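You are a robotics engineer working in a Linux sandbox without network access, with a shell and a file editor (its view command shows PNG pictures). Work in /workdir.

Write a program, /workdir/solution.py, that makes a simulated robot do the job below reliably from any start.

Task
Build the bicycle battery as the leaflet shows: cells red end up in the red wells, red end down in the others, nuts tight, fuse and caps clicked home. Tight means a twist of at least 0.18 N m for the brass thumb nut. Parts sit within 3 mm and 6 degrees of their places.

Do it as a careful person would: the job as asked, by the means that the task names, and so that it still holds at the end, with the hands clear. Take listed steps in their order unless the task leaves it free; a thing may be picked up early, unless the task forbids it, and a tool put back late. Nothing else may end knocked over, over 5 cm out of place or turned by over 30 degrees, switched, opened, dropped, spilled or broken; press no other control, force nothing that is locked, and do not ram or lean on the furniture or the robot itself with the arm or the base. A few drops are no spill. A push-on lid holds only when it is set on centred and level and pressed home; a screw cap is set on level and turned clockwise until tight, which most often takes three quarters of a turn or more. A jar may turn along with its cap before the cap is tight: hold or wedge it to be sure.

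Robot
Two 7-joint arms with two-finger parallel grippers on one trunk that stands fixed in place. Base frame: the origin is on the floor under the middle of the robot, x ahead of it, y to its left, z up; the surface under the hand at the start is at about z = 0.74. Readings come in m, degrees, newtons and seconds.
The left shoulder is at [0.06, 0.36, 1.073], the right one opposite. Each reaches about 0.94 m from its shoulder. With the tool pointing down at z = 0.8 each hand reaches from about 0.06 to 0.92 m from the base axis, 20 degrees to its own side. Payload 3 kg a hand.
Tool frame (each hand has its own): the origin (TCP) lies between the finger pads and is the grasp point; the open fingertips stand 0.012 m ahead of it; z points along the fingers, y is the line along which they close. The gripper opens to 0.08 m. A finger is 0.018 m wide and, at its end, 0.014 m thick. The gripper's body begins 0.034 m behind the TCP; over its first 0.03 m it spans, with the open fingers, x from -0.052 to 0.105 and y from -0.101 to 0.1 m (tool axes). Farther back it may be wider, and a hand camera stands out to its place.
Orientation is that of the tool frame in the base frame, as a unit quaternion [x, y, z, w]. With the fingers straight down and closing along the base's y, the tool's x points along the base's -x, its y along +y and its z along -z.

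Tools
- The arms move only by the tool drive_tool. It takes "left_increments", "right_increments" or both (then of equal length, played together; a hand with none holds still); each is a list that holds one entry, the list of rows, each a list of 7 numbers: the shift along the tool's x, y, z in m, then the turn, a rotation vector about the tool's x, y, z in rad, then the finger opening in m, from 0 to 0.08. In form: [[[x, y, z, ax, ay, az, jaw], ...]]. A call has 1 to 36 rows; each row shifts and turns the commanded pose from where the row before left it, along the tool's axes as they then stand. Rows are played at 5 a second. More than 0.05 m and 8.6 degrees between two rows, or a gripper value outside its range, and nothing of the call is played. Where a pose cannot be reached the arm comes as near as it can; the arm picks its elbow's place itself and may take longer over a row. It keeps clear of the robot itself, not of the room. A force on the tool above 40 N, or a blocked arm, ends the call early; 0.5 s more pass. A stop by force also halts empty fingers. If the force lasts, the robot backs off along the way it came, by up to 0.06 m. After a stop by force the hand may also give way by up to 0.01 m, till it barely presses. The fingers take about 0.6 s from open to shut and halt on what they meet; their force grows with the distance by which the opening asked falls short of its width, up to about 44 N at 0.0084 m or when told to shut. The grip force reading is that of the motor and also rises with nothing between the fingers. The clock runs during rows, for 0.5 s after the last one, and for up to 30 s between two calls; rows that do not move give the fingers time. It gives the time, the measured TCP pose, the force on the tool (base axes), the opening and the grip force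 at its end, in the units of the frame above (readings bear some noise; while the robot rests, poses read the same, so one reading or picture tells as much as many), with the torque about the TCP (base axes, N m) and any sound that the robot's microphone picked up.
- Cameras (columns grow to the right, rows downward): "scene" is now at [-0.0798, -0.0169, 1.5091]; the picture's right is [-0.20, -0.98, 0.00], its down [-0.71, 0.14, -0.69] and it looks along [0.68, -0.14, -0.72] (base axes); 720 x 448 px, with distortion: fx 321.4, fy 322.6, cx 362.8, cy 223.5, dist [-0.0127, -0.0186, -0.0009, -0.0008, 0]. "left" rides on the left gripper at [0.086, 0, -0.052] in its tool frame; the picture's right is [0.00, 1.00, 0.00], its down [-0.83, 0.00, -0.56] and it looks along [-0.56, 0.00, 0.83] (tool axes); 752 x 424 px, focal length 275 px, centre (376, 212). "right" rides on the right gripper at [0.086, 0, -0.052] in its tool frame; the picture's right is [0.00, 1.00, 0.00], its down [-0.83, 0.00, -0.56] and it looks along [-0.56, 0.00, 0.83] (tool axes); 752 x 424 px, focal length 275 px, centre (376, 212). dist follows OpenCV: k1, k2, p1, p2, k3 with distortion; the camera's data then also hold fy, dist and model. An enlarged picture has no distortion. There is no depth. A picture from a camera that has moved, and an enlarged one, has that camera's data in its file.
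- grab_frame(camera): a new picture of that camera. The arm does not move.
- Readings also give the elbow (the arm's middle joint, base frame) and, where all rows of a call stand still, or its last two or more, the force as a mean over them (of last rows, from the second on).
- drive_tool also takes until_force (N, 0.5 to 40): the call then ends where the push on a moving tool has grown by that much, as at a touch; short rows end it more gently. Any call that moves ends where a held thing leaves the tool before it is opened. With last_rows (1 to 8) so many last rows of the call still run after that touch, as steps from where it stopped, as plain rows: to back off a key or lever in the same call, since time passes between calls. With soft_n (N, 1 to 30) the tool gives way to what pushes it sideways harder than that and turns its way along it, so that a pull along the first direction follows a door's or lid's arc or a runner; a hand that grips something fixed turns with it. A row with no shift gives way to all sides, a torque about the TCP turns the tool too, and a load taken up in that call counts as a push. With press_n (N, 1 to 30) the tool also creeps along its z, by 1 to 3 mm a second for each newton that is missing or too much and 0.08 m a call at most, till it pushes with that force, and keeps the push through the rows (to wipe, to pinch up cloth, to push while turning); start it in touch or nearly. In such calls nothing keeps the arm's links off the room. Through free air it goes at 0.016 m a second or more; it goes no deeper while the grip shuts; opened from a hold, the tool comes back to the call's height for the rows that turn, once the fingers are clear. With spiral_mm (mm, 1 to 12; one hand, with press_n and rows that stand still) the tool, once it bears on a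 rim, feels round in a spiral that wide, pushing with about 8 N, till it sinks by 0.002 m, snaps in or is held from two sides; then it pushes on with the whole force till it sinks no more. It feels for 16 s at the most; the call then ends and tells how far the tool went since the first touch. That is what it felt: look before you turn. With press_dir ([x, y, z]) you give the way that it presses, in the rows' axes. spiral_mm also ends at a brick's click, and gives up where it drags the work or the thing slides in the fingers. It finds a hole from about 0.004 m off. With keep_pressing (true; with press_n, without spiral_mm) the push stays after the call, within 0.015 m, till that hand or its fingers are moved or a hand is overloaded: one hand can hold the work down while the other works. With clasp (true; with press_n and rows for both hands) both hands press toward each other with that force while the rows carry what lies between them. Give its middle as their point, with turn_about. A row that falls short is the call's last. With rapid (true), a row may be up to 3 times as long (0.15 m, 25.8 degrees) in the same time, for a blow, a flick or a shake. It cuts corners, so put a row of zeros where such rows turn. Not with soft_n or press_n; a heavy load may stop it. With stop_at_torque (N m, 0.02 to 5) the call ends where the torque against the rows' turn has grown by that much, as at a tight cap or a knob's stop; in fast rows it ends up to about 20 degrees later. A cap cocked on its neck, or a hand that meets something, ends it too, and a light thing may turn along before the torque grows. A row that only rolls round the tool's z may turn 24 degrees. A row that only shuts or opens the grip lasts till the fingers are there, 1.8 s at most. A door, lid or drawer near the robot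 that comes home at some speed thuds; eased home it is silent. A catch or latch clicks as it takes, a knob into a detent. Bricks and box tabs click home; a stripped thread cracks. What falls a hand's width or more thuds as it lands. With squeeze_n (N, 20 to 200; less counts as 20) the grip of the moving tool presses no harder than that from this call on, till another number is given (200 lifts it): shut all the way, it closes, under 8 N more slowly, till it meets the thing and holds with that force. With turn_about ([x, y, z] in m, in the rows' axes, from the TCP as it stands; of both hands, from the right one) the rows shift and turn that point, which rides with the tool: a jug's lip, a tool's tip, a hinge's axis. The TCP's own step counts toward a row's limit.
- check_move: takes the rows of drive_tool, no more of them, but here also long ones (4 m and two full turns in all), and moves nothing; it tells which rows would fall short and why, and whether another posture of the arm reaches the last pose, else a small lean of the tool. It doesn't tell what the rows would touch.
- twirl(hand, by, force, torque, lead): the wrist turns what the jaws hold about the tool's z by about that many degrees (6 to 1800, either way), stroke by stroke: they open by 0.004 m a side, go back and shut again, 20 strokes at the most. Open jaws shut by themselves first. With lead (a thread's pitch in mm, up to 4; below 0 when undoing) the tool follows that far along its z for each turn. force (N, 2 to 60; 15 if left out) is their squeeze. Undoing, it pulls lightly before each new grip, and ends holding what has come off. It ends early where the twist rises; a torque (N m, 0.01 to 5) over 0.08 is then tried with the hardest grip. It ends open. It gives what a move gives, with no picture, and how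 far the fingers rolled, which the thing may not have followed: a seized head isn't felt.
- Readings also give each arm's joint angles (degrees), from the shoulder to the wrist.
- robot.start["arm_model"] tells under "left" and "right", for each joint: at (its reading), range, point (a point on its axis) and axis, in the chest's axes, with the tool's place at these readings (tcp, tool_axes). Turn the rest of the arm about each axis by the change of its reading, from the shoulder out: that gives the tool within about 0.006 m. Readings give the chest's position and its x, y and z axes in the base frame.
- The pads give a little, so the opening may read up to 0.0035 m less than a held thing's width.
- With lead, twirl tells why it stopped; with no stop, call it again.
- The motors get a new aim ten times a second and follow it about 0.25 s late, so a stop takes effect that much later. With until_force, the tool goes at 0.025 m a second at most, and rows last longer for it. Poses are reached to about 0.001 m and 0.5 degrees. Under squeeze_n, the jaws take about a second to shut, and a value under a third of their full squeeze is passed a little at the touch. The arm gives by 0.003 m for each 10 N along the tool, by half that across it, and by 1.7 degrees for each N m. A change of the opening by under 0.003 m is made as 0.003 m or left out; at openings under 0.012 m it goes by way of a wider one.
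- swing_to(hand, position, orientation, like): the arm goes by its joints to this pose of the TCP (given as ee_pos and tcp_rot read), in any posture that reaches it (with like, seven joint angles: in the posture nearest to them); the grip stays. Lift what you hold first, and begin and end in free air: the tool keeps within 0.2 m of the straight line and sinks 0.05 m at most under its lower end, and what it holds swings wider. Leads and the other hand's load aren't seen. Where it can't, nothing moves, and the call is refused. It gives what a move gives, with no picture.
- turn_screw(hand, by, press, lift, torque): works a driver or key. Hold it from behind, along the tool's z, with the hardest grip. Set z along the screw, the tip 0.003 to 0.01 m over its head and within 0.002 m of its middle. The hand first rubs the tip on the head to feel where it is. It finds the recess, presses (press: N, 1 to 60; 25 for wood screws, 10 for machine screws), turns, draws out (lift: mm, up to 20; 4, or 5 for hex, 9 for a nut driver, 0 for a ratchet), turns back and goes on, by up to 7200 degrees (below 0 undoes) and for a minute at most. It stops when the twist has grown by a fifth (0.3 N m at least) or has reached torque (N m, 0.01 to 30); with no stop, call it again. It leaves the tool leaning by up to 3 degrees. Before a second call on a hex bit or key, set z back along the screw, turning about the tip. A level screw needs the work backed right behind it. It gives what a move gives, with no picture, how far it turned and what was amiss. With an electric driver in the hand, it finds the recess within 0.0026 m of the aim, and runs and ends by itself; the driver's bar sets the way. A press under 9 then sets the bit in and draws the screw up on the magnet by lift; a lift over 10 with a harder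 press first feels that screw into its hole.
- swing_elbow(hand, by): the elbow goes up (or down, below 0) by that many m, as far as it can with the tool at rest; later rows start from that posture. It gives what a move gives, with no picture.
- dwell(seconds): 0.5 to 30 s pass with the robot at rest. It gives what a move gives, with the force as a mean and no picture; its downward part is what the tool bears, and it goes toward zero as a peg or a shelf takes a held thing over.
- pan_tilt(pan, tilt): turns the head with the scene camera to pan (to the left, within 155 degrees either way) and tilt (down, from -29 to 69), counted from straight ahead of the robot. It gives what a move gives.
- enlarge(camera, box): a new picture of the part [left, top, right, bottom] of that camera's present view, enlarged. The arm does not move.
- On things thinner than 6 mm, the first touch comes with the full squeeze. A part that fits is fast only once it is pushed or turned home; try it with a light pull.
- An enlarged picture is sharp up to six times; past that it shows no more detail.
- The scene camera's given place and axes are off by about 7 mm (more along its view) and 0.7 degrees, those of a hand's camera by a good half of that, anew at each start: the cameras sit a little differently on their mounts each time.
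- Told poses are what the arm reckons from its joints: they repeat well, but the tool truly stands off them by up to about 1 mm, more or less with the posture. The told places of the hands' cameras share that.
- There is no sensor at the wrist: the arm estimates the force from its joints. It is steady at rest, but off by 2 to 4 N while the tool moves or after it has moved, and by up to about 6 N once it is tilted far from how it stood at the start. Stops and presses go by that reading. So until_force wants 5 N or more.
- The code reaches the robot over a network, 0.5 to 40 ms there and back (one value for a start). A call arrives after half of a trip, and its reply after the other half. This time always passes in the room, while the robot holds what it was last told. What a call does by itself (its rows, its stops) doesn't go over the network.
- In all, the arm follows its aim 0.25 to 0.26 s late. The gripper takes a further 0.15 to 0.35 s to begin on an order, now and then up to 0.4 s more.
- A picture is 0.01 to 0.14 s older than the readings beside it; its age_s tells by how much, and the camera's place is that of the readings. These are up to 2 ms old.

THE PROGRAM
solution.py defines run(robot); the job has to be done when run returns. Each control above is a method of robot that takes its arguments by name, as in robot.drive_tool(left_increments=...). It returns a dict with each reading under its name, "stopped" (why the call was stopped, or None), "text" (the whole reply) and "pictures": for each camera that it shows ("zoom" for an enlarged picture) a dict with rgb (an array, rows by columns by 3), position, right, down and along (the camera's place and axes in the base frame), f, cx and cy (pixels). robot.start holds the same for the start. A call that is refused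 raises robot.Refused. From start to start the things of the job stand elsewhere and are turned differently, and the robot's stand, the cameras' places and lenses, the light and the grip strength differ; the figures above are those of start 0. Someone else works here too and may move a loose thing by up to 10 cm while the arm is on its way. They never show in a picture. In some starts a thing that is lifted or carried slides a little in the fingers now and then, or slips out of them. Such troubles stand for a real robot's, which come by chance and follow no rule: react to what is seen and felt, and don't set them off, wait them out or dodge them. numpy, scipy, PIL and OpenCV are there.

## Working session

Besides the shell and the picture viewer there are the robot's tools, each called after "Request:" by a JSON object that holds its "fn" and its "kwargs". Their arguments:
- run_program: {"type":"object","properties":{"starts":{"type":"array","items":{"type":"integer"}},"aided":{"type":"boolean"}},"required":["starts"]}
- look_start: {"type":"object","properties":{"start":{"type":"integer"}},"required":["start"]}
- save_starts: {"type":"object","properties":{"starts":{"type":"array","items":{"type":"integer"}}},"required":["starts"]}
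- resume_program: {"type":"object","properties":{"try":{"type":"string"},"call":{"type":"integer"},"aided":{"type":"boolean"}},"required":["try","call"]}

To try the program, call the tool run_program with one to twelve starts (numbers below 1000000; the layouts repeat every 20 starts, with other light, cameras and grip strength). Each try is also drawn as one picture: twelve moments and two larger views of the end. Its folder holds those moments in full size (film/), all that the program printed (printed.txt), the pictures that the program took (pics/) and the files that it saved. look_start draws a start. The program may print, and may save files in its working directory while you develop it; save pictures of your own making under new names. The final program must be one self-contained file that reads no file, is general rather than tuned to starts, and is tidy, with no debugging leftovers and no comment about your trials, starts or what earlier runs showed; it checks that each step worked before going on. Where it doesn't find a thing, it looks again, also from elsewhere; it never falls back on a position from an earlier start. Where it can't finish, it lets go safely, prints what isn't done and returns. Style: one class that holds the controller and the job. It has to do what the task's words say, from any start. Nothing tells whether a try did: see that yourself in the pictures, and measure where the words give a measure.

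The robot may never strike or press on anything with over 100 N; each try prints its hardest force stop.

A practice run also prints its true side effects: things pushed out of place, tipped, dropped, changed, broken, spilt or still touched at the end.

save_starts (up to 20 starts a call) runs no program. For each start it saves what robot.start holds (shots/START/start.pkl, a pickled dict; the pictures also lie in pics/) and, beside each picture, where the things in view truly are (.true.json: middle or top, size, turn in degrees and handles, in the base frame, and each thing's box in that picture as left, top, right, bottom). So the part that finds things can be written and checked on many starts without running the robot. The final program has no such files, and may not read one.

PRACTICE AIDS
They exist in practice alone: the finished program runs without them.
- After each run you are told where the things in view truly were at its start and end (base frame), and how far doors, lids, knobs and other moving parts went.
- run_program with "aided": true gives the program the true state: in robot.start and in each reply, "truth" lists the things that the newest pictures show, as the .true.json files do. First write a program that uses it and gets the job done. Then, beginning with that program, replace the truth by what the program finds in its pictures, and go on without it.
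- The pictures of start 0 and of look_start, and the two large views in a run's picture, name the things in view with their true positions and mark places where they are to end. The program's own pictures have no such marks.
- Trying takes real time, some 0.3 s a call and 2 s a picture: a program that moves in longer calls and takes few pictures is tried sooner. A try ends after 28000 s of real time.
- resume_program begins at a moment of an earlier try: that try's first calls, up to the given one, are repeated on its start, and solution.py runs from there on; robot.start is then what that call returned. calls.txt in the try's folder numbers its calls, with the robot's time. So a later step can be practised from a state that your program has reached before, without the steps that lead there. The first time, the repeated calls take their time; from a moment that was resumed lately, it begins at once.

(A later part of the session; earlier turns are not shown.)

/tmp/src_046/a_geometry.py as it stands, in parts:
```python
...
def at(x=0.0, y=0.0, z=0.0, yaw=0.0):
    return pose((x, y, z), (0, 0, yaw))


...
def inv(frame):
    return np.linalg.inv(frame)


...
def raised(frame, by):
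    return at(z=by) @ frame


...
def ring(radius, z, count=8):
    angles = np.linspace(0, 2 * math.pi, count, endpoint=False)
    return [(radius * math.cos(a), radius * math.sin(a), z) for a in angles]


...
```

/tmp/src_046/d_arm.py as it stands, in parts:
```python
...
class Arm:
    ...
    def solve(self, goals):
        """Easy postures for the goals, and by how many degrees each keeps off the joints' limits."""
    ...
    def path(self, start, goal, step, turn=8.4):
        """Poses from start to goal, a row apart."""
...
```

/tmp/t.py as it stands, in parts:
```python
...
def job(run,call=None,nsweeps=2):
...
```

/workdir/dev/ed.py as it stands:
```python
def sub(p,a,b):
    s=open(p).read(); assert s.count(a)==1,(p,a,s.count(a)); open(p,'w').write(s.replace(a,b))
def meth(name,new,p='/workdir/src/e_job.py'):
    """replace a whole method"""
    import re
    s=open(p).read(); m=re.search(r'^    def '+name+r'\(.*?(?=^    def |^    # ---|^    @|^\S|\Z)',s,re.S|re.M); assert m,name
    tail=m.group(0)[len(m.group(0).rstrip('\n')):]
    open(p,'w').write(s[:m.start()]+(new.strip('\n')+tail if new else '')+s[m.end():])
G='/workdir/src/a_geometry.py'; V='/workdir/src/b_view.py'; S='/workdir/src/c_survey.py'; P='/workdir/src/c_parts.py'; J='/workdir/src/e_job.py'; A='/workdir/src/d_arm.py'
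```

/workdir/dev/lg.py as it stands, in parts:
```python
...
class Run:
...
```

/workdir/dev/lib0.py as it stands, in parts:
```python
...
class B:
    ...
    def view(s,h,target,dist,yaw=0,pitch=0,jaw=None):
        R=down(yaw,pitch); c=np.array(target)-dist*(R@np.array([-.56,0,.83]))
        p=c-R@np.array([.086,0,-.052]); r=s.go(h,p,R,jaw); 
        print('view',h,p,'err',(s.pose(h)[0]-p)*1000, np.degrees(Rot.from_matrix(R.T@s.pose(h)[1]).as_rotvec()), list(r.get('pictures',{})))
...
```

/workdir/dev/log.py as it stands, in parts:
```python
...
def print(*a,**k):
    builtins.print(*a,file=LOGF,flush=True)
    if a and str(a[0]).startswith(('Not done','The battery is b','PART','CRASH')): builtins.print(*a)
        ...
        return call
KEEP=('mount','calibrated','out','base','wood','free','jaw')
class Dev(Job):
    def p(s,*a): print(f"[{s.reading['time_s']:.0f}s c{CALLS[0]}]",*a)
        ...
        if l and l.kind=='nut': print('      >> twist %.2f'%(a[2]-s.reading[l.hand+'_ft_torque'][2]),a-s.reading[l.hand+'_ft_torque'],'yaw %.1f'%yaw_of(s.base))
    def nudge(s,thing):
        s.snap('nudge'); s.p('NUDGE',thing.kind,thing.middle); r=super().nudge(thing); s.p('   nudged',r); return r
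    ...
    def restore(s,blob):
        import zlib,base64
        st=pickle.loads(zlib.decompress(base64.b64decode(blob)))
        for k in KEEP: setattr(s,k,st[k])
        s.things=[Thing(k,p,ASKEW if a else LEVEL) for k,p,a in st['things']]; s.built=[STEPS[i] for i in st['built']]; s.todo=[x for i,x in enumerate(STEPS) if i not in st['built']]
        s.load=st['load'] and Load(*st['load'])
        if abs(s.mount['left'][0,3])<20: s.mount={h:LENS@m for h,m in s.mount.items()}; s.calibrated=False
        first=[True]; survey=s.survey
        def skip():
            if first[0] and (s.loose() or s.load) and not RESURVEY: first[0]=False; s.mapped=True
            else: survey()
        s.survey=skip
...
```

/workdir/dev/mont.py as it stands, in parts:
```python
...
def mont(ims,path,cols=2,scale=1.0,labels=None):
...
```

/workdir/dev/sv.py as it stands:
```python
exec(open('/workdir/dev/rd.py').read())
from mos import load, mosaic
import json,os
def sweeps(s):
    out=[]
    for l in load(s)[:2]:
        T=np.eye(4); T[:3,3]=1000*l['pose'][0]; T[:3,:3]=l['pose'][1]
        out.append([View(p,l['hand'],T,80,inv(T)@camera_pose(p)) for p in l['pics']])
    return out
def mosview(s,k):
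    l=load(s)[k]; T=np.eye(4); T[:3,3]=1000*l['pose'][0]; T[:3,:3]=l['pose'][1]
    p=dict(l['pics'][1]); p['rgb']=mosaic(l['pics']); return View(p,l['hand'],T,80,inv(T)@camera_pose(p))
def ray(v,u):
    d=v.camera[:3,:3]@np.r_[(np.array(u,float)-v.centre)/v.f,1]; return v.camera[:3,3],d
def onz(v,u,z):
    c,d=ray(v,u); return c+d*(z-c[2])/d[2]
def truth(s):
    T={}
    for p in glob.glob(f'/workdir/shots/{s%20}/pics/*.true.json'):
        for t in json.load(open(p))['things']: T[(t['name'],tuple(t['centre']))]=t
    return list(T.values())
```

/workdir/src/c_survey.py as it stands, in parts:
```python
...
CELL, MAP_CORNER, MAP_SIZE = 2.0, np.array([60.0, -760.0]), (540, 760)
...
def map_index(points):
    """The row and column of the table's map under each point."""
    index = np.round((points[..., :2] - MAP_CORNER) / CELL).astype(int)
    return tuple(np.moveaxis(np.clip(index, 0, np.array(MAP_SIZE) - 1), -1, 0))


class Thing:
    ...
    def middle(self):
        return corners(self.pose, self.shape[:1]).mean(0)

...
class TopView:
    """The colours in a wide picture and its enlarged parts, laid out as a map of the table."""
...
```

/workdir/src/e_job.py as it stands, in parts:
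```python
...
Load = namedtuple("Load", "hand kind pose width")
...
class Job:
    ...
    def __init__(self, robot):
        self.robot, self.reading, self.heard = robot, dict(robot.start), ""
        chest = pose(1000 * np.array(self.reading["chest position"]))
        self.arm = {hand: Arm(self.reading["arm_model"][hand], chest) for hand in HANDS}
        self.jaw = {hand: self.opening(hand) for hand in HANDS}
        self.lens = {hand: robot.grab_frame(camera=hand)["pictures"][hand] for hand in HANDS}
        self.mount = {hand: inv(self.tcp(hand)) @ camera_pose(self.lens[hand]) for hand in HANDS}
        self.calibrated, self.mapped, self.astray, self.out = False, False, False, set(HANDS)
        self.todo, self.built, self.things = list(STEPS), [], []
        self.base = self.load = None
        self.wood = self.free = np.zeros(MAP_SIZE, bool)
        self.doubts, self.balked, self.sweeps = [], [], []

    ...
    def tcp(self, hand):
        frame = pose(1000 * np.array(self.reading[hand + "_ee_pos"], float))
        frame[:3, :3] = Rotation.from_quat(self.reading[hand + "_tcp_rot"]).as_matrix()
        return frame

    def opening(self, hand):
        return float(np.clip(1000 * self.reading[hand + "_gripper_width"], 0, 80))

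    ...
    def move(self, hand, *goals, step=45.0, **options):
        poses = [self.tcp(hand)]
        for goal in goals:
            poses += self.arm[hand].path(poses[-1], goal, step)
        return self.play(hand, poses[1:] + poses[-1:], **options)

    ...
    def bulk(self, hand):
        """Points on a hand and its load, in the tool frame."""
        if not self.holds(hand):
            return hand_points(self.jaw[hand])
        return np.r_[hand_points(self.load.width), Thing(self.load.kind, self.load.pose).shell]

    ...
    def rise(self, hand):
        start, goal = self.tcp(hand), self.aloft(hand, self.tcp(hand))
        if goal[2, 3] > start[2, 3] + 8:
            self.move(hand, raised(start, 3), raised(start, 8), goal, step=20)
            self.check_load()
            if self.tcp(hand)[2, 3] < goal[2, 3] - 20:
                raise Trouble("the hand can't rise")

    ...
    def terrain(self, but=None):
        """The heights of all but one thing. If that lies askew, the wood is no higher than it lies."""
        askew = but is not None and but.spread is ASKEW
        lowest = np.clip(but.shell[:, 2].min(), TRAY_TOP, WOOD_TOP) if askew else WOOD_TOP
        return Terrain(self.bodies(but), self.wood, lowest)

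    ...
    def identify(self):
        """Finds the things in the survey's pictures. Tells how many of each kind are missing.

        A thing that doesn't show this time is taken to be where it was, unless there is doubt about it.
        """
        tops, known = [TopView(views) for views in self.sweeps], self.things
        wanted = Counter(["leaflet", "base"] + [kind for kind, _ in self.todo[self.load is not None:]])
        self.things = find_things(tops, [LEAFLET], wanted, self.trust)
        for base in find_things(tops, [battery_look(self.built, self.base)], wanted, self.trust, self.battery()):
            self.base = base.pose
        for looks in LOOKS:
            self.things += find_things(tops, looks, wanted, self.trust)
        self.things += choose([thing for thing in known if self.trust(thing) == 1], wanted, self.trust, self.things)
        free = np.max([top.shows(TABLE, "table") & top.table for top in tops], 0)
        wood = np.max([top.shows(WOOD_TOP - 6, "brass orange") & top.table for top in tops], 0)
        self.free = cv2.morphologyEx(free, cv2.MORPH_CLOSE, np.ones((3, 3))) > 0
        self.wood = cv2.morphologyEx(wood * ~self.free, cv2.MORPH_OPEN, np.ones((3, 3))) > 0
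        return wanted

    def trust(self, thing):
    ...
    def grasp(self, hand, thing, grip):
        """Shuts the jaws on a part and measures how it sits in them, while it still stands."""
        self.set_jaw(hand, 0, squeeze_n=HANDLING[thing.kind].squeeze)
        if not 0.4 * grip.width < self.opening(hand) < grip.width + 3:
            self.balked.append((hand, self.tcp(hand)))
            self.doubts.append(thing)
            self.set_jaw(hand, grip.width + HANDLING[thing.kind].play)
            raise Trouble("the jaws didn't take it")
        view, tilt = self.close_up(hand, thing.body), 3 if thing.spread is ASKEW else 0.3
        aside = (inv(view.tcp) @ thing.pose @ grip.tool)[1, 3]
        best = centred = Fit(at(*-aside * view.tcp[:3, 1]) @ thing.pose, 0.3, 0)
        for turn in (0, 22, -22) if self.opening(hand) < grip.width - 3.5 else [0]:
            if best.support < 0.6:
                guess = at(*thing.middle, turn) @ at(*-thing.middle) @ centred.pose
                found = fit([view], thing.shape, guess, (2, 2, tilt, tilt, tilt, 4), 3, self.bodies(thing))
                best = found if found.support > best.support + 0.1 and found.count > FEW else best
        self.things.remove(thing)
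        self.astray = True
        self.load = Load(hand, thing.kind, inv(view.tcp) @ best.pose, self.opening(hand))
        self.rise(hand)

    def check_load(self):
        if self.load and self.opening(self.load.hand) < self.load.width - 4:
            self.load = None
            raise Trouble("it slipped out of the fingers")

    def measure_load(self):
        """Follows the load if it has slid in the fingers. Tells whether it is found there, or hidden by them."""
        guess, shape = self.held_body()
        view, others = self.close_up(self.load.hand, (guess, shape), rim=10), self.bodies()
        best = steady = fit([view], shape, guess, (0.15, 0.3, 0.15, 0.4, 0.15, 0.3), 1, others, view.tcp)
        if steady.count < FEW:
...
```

View /workdir/runs/052_start154/film.png

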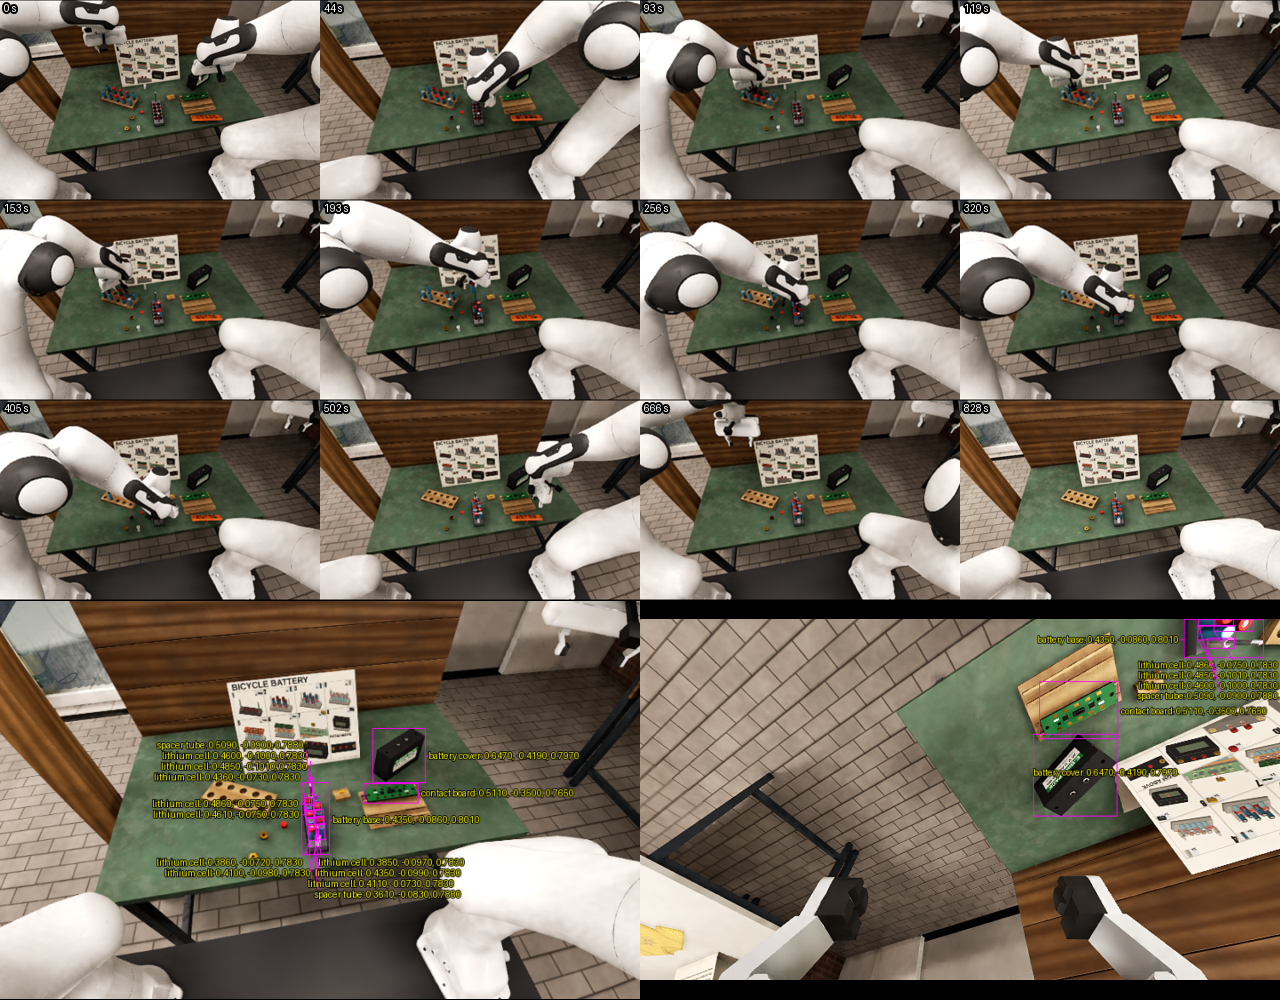

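```bash
cd /workdir; grep -A1 "identify" runs/052_start154/log.txt | cut -c1-330 | head -8; python3 dev/lg.py 052_start154 v129 v130 v131 v132
```

```text
[10s c20] identify 18s missing {'cap': 1} base (array([431.67, -86.59]), 177.8)
      lea84(792,-83) boa99(512,-348) cov77(648,-416) hol64(347,-356) red98(562,147) red96(540,107) red90(606,122) red87(629,163) red82(583,82) blu80(652,202) blu79(609,228) blu78(560,42) blu76(586,187) blu75(517,67) fus100(542,-190) cap90(454,4) nut89(359,100) nut88(426,72) spa85(662,-32) spa85(341,33)
--
[66s c43] identify 17s missing {'cap': 1} base (array([435.64, -87.5 ]), 177.7)
      lea75(796,-98) boa99(509,-348) cov72(645,-418) hol64(344,-356) red98(567,146) red96(544,106) red93(610,121) red85(633,161) red84(587,81) blu79(657,201) blu78(564,41) blu76(613,226) blu76(590,186) blu73(521,66) fus100(541,-191) cap91(458,3) nut89(363,99) nut85(427,70) spa84(660,-36) spa84(346,33)
--
[343s c232] identify 16s missing {'cap': 1} base (array([433.15, -84.98]), 177.6)
      lea74(794,-86) boa99(509,-348) cov74(645,-417) hol71(342,-356) blu80(590,186) blu79(613,227) cap96(459,4) fus95(540,-192) nut91(364,99) spa87(343,36) nut86(427,70) spa82(664,-39)
```

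View /workdir/v/a.png

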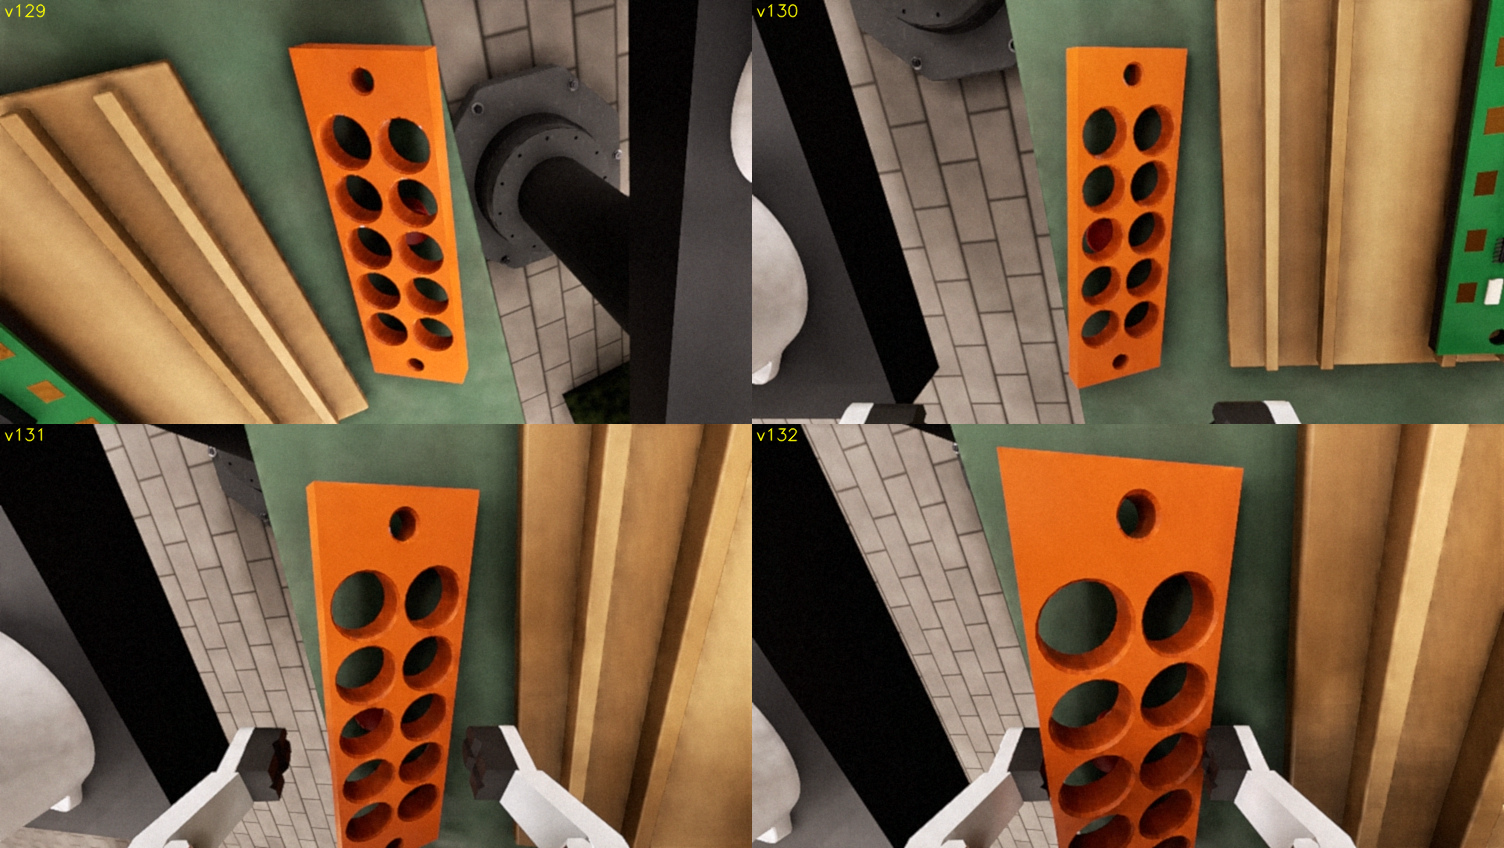

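```bash
cd /workdir; grep -n -B4 -A22 "play c429" runs/052_start149/log.txt | grep -v "fit#" | sed -E 's/rot=\[[^]]*\]//; s/T=\[[^]]*\]//' | cut -c1-250; for r in runs/052_*; do echo "$r $(awk '/INSERT fuse/{f=1} /DONE fuse/{f=0} f' $r/log.txt | grep -E "play.*(plug_in|press|straighten)|heard" | sed -E 's/.*play c[0-9]+ ([a-z_]+).*force.: ([0-9]+).*err=\[.* ([-0-9.]+) *\] rot.*/\1:\2:\3/; s/.*heard: ([a-z]+).*/\1/' | tr '\n' ' ') | twists $(grep "twist" $r/log.txt | awk '$3>0.15{print $3}' | tr '\n' ' ')"; done; sed -n 99,136p src/c_survey.py; sed -n 221,250p src/c_survey.py
```

```text
431-      play c428 lower right ok=True {'until_force': 7} z=841.9 err=[ 0.24 -0.27  0.18]  F=[-0.3, 1.7, 0.7]  jaw=77.4/0N None
432-[692s c428] GRASP cover right at [ 737.05 -253.06  794.22] tilt 0 slant 0 grip [  0.   0. 101.] q [ 2. 41.  8. 95. -8. 45. 22.]
433:      play c429 grasp right ok=False {'squeeze_n': 40} z=842.1 err=[-0.3  0.2  0.2]  F=[0.0, 0.5, -0.9]  jaw=59.5/28N stopped in row 1 (right hand): the force on the tool passed its limit at 40 N (the reading
435-      play c431 rise right ok=False {} z=964.3 err=[ -0.2   -0.7  -22.03]  F=[-1.5, 0.2, -0.9]  jaw=15.8/0N stopped in row 8 (right hand): the held thing left the tool; the commanded pose is now the
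436-cover: it slipped out of the fingers
437-[707s c449] identify 8s missing {} base (array([634.4 , -64.08]), 87.2)
438-      lea69(857,87) cov84(737,-301) nut99(505,158) nut95(368,202) cap94(432,-94) cap94(358,12)
445-      play c457 lower right ok=True {'until_force': 10} z=800.9 err=[0.67 0.   0.19]  F=[-0.5, -0.4, 1.3]  jaw=72.5/0N None
448-      play c459 lower right ok=True {'until_force': 7} z=776.6 err=[-0.42  0.19  0.44]  F=[-0.9, 1.3, 1.1]  jaw=72.5/0N None
449-      play c460 stand_up right ok=True {'squeeze_n': 20} z=776.7 err=[0.  0.1 0.1]  F=[0.6, 1.0, 1.2]  jaw=54.2/20N None
450-      play c461 stand_up right ok=True {'until_force': 15} z=863.3 err=[ 0.29 -0.27  0.7 ]  F=[-0.4, 0.5, -0.7]  jaw=54.2/18N None
451-cover: it had to be stood up
452-[766s c475]    swing right [6.4, -43.6, -25.5, 121.5, -17.8, 99.0, 14.3] -> [-35.3, -37.1, -0.4, 122.2, -0.5, 95.1, -6.1]
453-[769s c483] identify 7s missing {} base (array([635.28, -64.53]), 87.1)
454-      lea70(857,86) cov64(751,-281) nut99(505,158) cap94(360,12) nut94(367,203) cap92(433,-94)
runs/052_start147 snap plug_in:24:15.88  | twists 0.36 0.52 
runs/052_start148 snap plug_in:24:13.49  | twists 0.17 0.29 0.31 
runs/052_start149 snap plug_in:24:15.56  | twists 0.42 0.24 
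runs/052_start150 snap plug_in:24:15.94  | twists 0.32 0.21 
runs/052_start151 snap plug_in:24:13.68  | twists 0.17 0.25 0.27 
runs/052_start152 plug_in:24:18.92 plug_in:27:19.12 snap plug_in:30:14.82  | twists 0.16 0.21 0.23 0.32 
runs/052_start153 plug_in:24:20.6 snap plug_in:27:15.9  | twists 0.50 0.46 
runs/052_start154  | twists 
runs/052_start155 snap plug_in:24:14.13  | twists 0.25 0.25 
runs/052_start158 plug_in:24:18.32 plug_in:27:18.32 snap plug_in:30:17.02  | twists 0.20 0.19 0.23 0.21 0.29 
runs/052_start163 plug_in:24:21.05 plug_in:27:19.55 snap plug_in:30:16.25  | twists 0.44 0.33 
runs/052_start165 plug_in:24:20.21 plug_in:27:19.91 plug_in:30:19.81       play c383 straighten right ok=True {'squeeze_n': 40} z=854.4 err=[0.1 0.  0. ] rot=[ 0.  0. -0.] F=[1.4, 0.9, 0.3] T=[-0.28, 0.08, 0.05] jaw=4.3/39N None straighten:24:16.8       play c390 straighten right ok=True {'squeeze_n': 40} z=853.8 err=[0.  0.  0.1] rot=[-0.  0.  0.] F=[-1.0, -0.5, -0.1] T=[-0.15, -0.22, 0.18] jaw=18.2/39N None straighten:24:15.9 snap press:24:22.7  | twists 0.44 0.17 0.53 
class TopView:
    """The colours in a wide picture and its enlarged parts, laid out as a map of the table."""

    def __init__(self, views):
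        self.views, self.labels, self.layers = views, [], {}
        wide = views[0]
        some = wide.rgb[::4, ::4].reshape(-1, 3)
        green = some[some[:, 1] > np.maximum(some[:, 0], some[:, 2]) + 3]
        gain = TABLE_COLOUR / np.median(green, 0) if len(green) > 100 else 1.0
        for view in views:
            pixels = np.mgrid[4:view.rgb.shape[0]:8, 4:view.rgb.shape[1]:8][::-1].transpose(1, 2, 0)
            same = sample(wide.rgb, (pixels - view.centre) * wide.f / view.f + wide.centre)
            exposure = np.median(same) / max(np.median(sample(view.rgb, pixels)), 1)
            self.labels.append(self.label(view.rgb * np.float32(gain * exposure)))
        self.remove([(wide.tcp, fingers(wide.jaw))])
        green = cv2.morphologyEx(self.shows(TABLE, "table"), cv2.MORPH_OPEN, np.ones((7, 7)))
        patches = [p for p in cv2.findContours(green, cv2.RETR_EXTERNAL, cv2.CHAIN_APPROX_SIMPLE)[0]
                   if cv2.contourArea(p) > 1000]
        self.table = np.zeros(MAP_SIZE, np.uint8)
        if patches:
            cv2.fillConvexPoly(self.table, cv2.convexHull(np.vstack(patches)), 1)

    @staticmethod
    def label(rgb):
        """For each pixel a bit for each of the COLOURS that it has. Blue comes in thin rings and is widened."""
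        hsv = cv2.cvtColor(cv2.GaussianBlur(rgb, (3, 3), 0.7) / 255, cv2.COLOR_RGB2HSV)
        hsv[..., 0] = (hsv[..., 0] + 60) % 360 - 60
        labels = np.zeros(rgb.shape[:2], np.uint16)
        for bit, (name, limits) in enumerate(COLOURS.items()):
            shown = cv2.inRange(hsv, limits[::2], limits[1::2])
            if name not in ("table", "green", "dark"):
                shown[labels & 1 > 0] = 0
            if name == "blue":
                shown = cv2.dilate(shown, np.ones((3, 3)))
            labels[shown > 0] |= 1 << bit
        return labels

    def remove(self, bodies):
class Terrain:
    """How high things stand over each place of the table."""

    def __init__(self, bodies, wood, lowest_wood):
        self.height, self.widened = np.full(MAP_SIZE, TABLE, np.float32), {}
        self.wood, self.lowest_wood = wood, lowest_wood
        for frame, shape in bodies:
            rows, columns = map_index(corners(frame, shape))
            cells = np.mgrid[rows.min():rows.max() + 1, columns.min():columns.max() + 1].reshape(2, -1)
            feet = np.c_[PLACES[tuple(cells)], np.full(cells.shape[1], TABLE)]
            tops = TABLE + 400 * cut(frame, shape, feet, feet + (0, 0, 400))
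            self.height[tuple(cells)] = np.maximum(self.height[tuple(cells)], tops)

    def bears(self, thing):
        """Whether a thing could rest here: its middle is not inside anything, and it doesn't float."""
        return (self.height[map_index(thing.middle)] < thing.middle[2] + 3
                and self.lift([at(z=-10)], thing.shell, 5)[0] > 0)

    def lift(self, frames, points, margin):
        """For each frame, how far it must rise for its points to be over all that is within the margin."""
        if margin not in self.widened:
            size = 2 * round(margin / CELL) + 1
            disc = cv2.getStructuringElement(cv2.MORPH_ELLIPSE, (size, size))
            wood = np.float32(self.wood * (WOOD_TOP if margin > 2 else self.lowest_wood))
            self.widened[margin] = cv2.dilate(np.maximum(self.height, wood), disc)
        frames = np.array(frames)
        points = points @ frames[:, :3, :3].transpose(0, 2, 1) + frames[:, None, :3, 3]
        return np.maximum((self.widened[margin][map_index(points)] - points[..., 2]).max(1), 0)
```

```bash
cd /workdir; cat > /tmp/e.py <<'E'
exec(open('/workdir/dev/ed.py').read())
sub(J,"        self.wood = self.free = np.zeros(MAP_SIZE, bool)\n","        self.wood = self.free = self.inland = np.zeros(MAP_SIZE, bool)\n")
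sub(J,'''        self.wood = cv2.morphologyEx(wood * ~self.free, cv2.MORPH_OPEN, np.ones((3, 3))) > 0
''','''        self.wood = cv2.morphologyEx(wood * ~self.free, cv2.MORPH_OPEN, np.ones((3, 3))) > 0
        self.inland = CELL * cv2.distanceTransform(np.max([top.table for top in tops], 0), cv2.DIST_L2, 5)
''')
sub(J,'''        self.load = Load(hand, thing.kind, inv(view.tcp) @ best.pose, self.opening(hand))
        self.rise(hand)
''','''        self.load = Load(hand, thing.kind, inv(view.tcp) @ best.pose, self.opening(hand))
        self.leave_edge(hand)
        self.rise(hand)

    def leave_edge(self, hand):
        """Draws a load that was taken near the table's edge inward, just over the things there."""
        start, arm = self.tcp(hand), self.arm[hand]
        goal = max((at(*shift) @ start for shift in ring(100, 0, 16)), key=lambda to: self.inland[map_index(to[:3, 3])])
        lift = self.terrain().lift(arm.path(start, goal, 10), self.bulk(hand), 12).max() + 20
        if self.inland[map_index(start[:3, 3])] < 90 and lift < 60 and arm.solve([raised(goal, lift)])[1][0] > 6:
            self.move(hand, raised(start, 3), raised(start, 8), raised(start, lift), raised(goal, lift), step=20)
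            self.check_load()
''')
sub('/workdir/dev/log.py',"KEEP=('mount','calibrated','out','base','wood','free','jaw')","KEEP=('mount','calibrated','out','base','wood','free','jaw','inland')")
sub('/workdir/dev/log.py',"for k in KEEP: setattr(s,k,st[k])","for k in KEEP: setattr(s,k,st.get(k,np.full(MAP_SIZE,200.)))")
sub('/workdir/dev/log.py',"    def nudge(s,thing):","""    def leave_edge(s,h):
        a=s.tcp(h); c=CALLS[0]; super().leave_edge(h); d=s.inland[map_index(a[:3,3])]
        if d<90: s.p('   EDGE %.0f'%d,(s.tcp(h)-a)[:3,3])
    def nudge(s,thing):""")
E
python3 /tmp/e.py; ./mk; awk 'length>120' src/*.py; cp dev/oj.py /tmp/t.py; cat >> /tmp/t.py <<'E'
ims=[]
for run in '052_start154 052_start147 052_start163 052_start150'.split():
    j=job(run,[c for c,t,b in Run(run).states if t=='calibrated'][0])
    tops=[TopView(v) for v in j.sweeps]; inland=CELL*cv2.distanceTransform(np.max([t.table for t in tops],0),cv2.DIST_L2,5)
    print(run,[(t.kind,t.middle[:2].round().tolist(),int(inland[map_index(t.middle)])) for t in j.things if inland[map_index(t.middle)]<110])
    ims.append(cv2.applyColorMap(np.uint8(np.clip(inland,0,255)),cv2.COLORMAP_TURBO)[::-1,::-1,::-1]//np.uint8(2-j.free[::-1,::-1,None]))
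mont(ims,'/workdir/v/a.png',cols=2,scale=.6)
E
python3 /tmp/t.py
```

```text
052_start154 [('holder', [344.0, -356.0], 48), ('nut', [363.0, 99.0], 70), ('spacer', [346.0, 33.0], 50)]
052_start147 [('holder', [344.0, -288.0], 98), ('nut', [290.0, 100.0], 46), ('spacer', [349.0, 183.0], 106), ('cap', [286.0, -163.0], 40), ('fuse', [307.0, -45.0], 60)]
052_start163 [('cap', [359.0, -52.0], 60), ('nut', [395.0, 256.0], 96), ('fuse', [345.0, -174.0], 48)]
052_start150 [('cap', [349.0, -100.0], 50), ('nut', [357.0, 36.0], 60), ('spacer', [369.0, 303.0], 72)]
```

View /workdir/v/a.png

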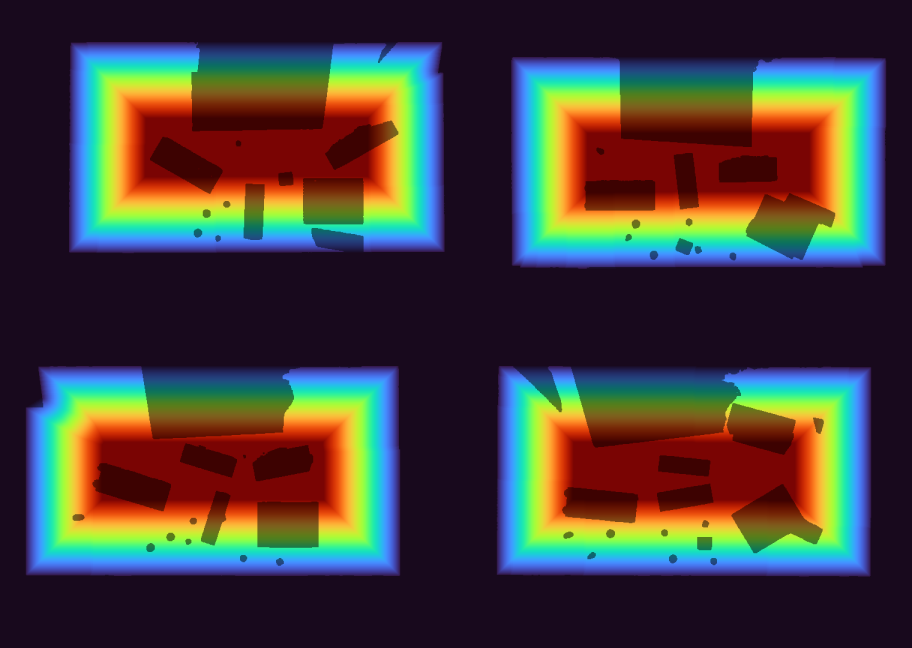

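```bash
cd /workdir; cat > /tmp/e.py <<'E'
exec(open('/workdir/dev/ed.py').read())
sub(J,'''        self.leave_edge(hand)
''','''        if self.inland[map_index(thing.middle)] < 90:
            self.leave_edge(hand)
''')
meth('leave_edge','''
    def leave_edge(self, hand):
        """Draws the load away from the table's edge, just over the things there, before it is lifted high."""
        start, arm, terrain = self.tcp(hand), self.arm[hand], self.terrain()
        goals = [at(*shift) @ start for shift in ring(100, 0, 16)]
        lifts = [terrain.lift(arm.path(start, goal, 10), self.bulk(hand), 12).max() + 20 for goal in goals]
        goal, lift = max(zip(goals, lifts), key=lambda way: self.inland[map_index(way[0][:3, 3])] - way[1])
        if lift < 70 and arm.solve([raised(goal, lift)])[1][0] > 6:
            self.move(hand, raised(start, 3), raised(start, 8), raised(start, lift), raised(goal, lift), step=20)
            self.check_load()
''')
sub('/workdir/dev/log.py',"        if d<90: s.p('   EDGE","        s.p('   EDGE")
E
python3 /tmp/e.py; ./mk dev/log.py; awk 'length>120' src/*.py
```

```text
(no output)
```

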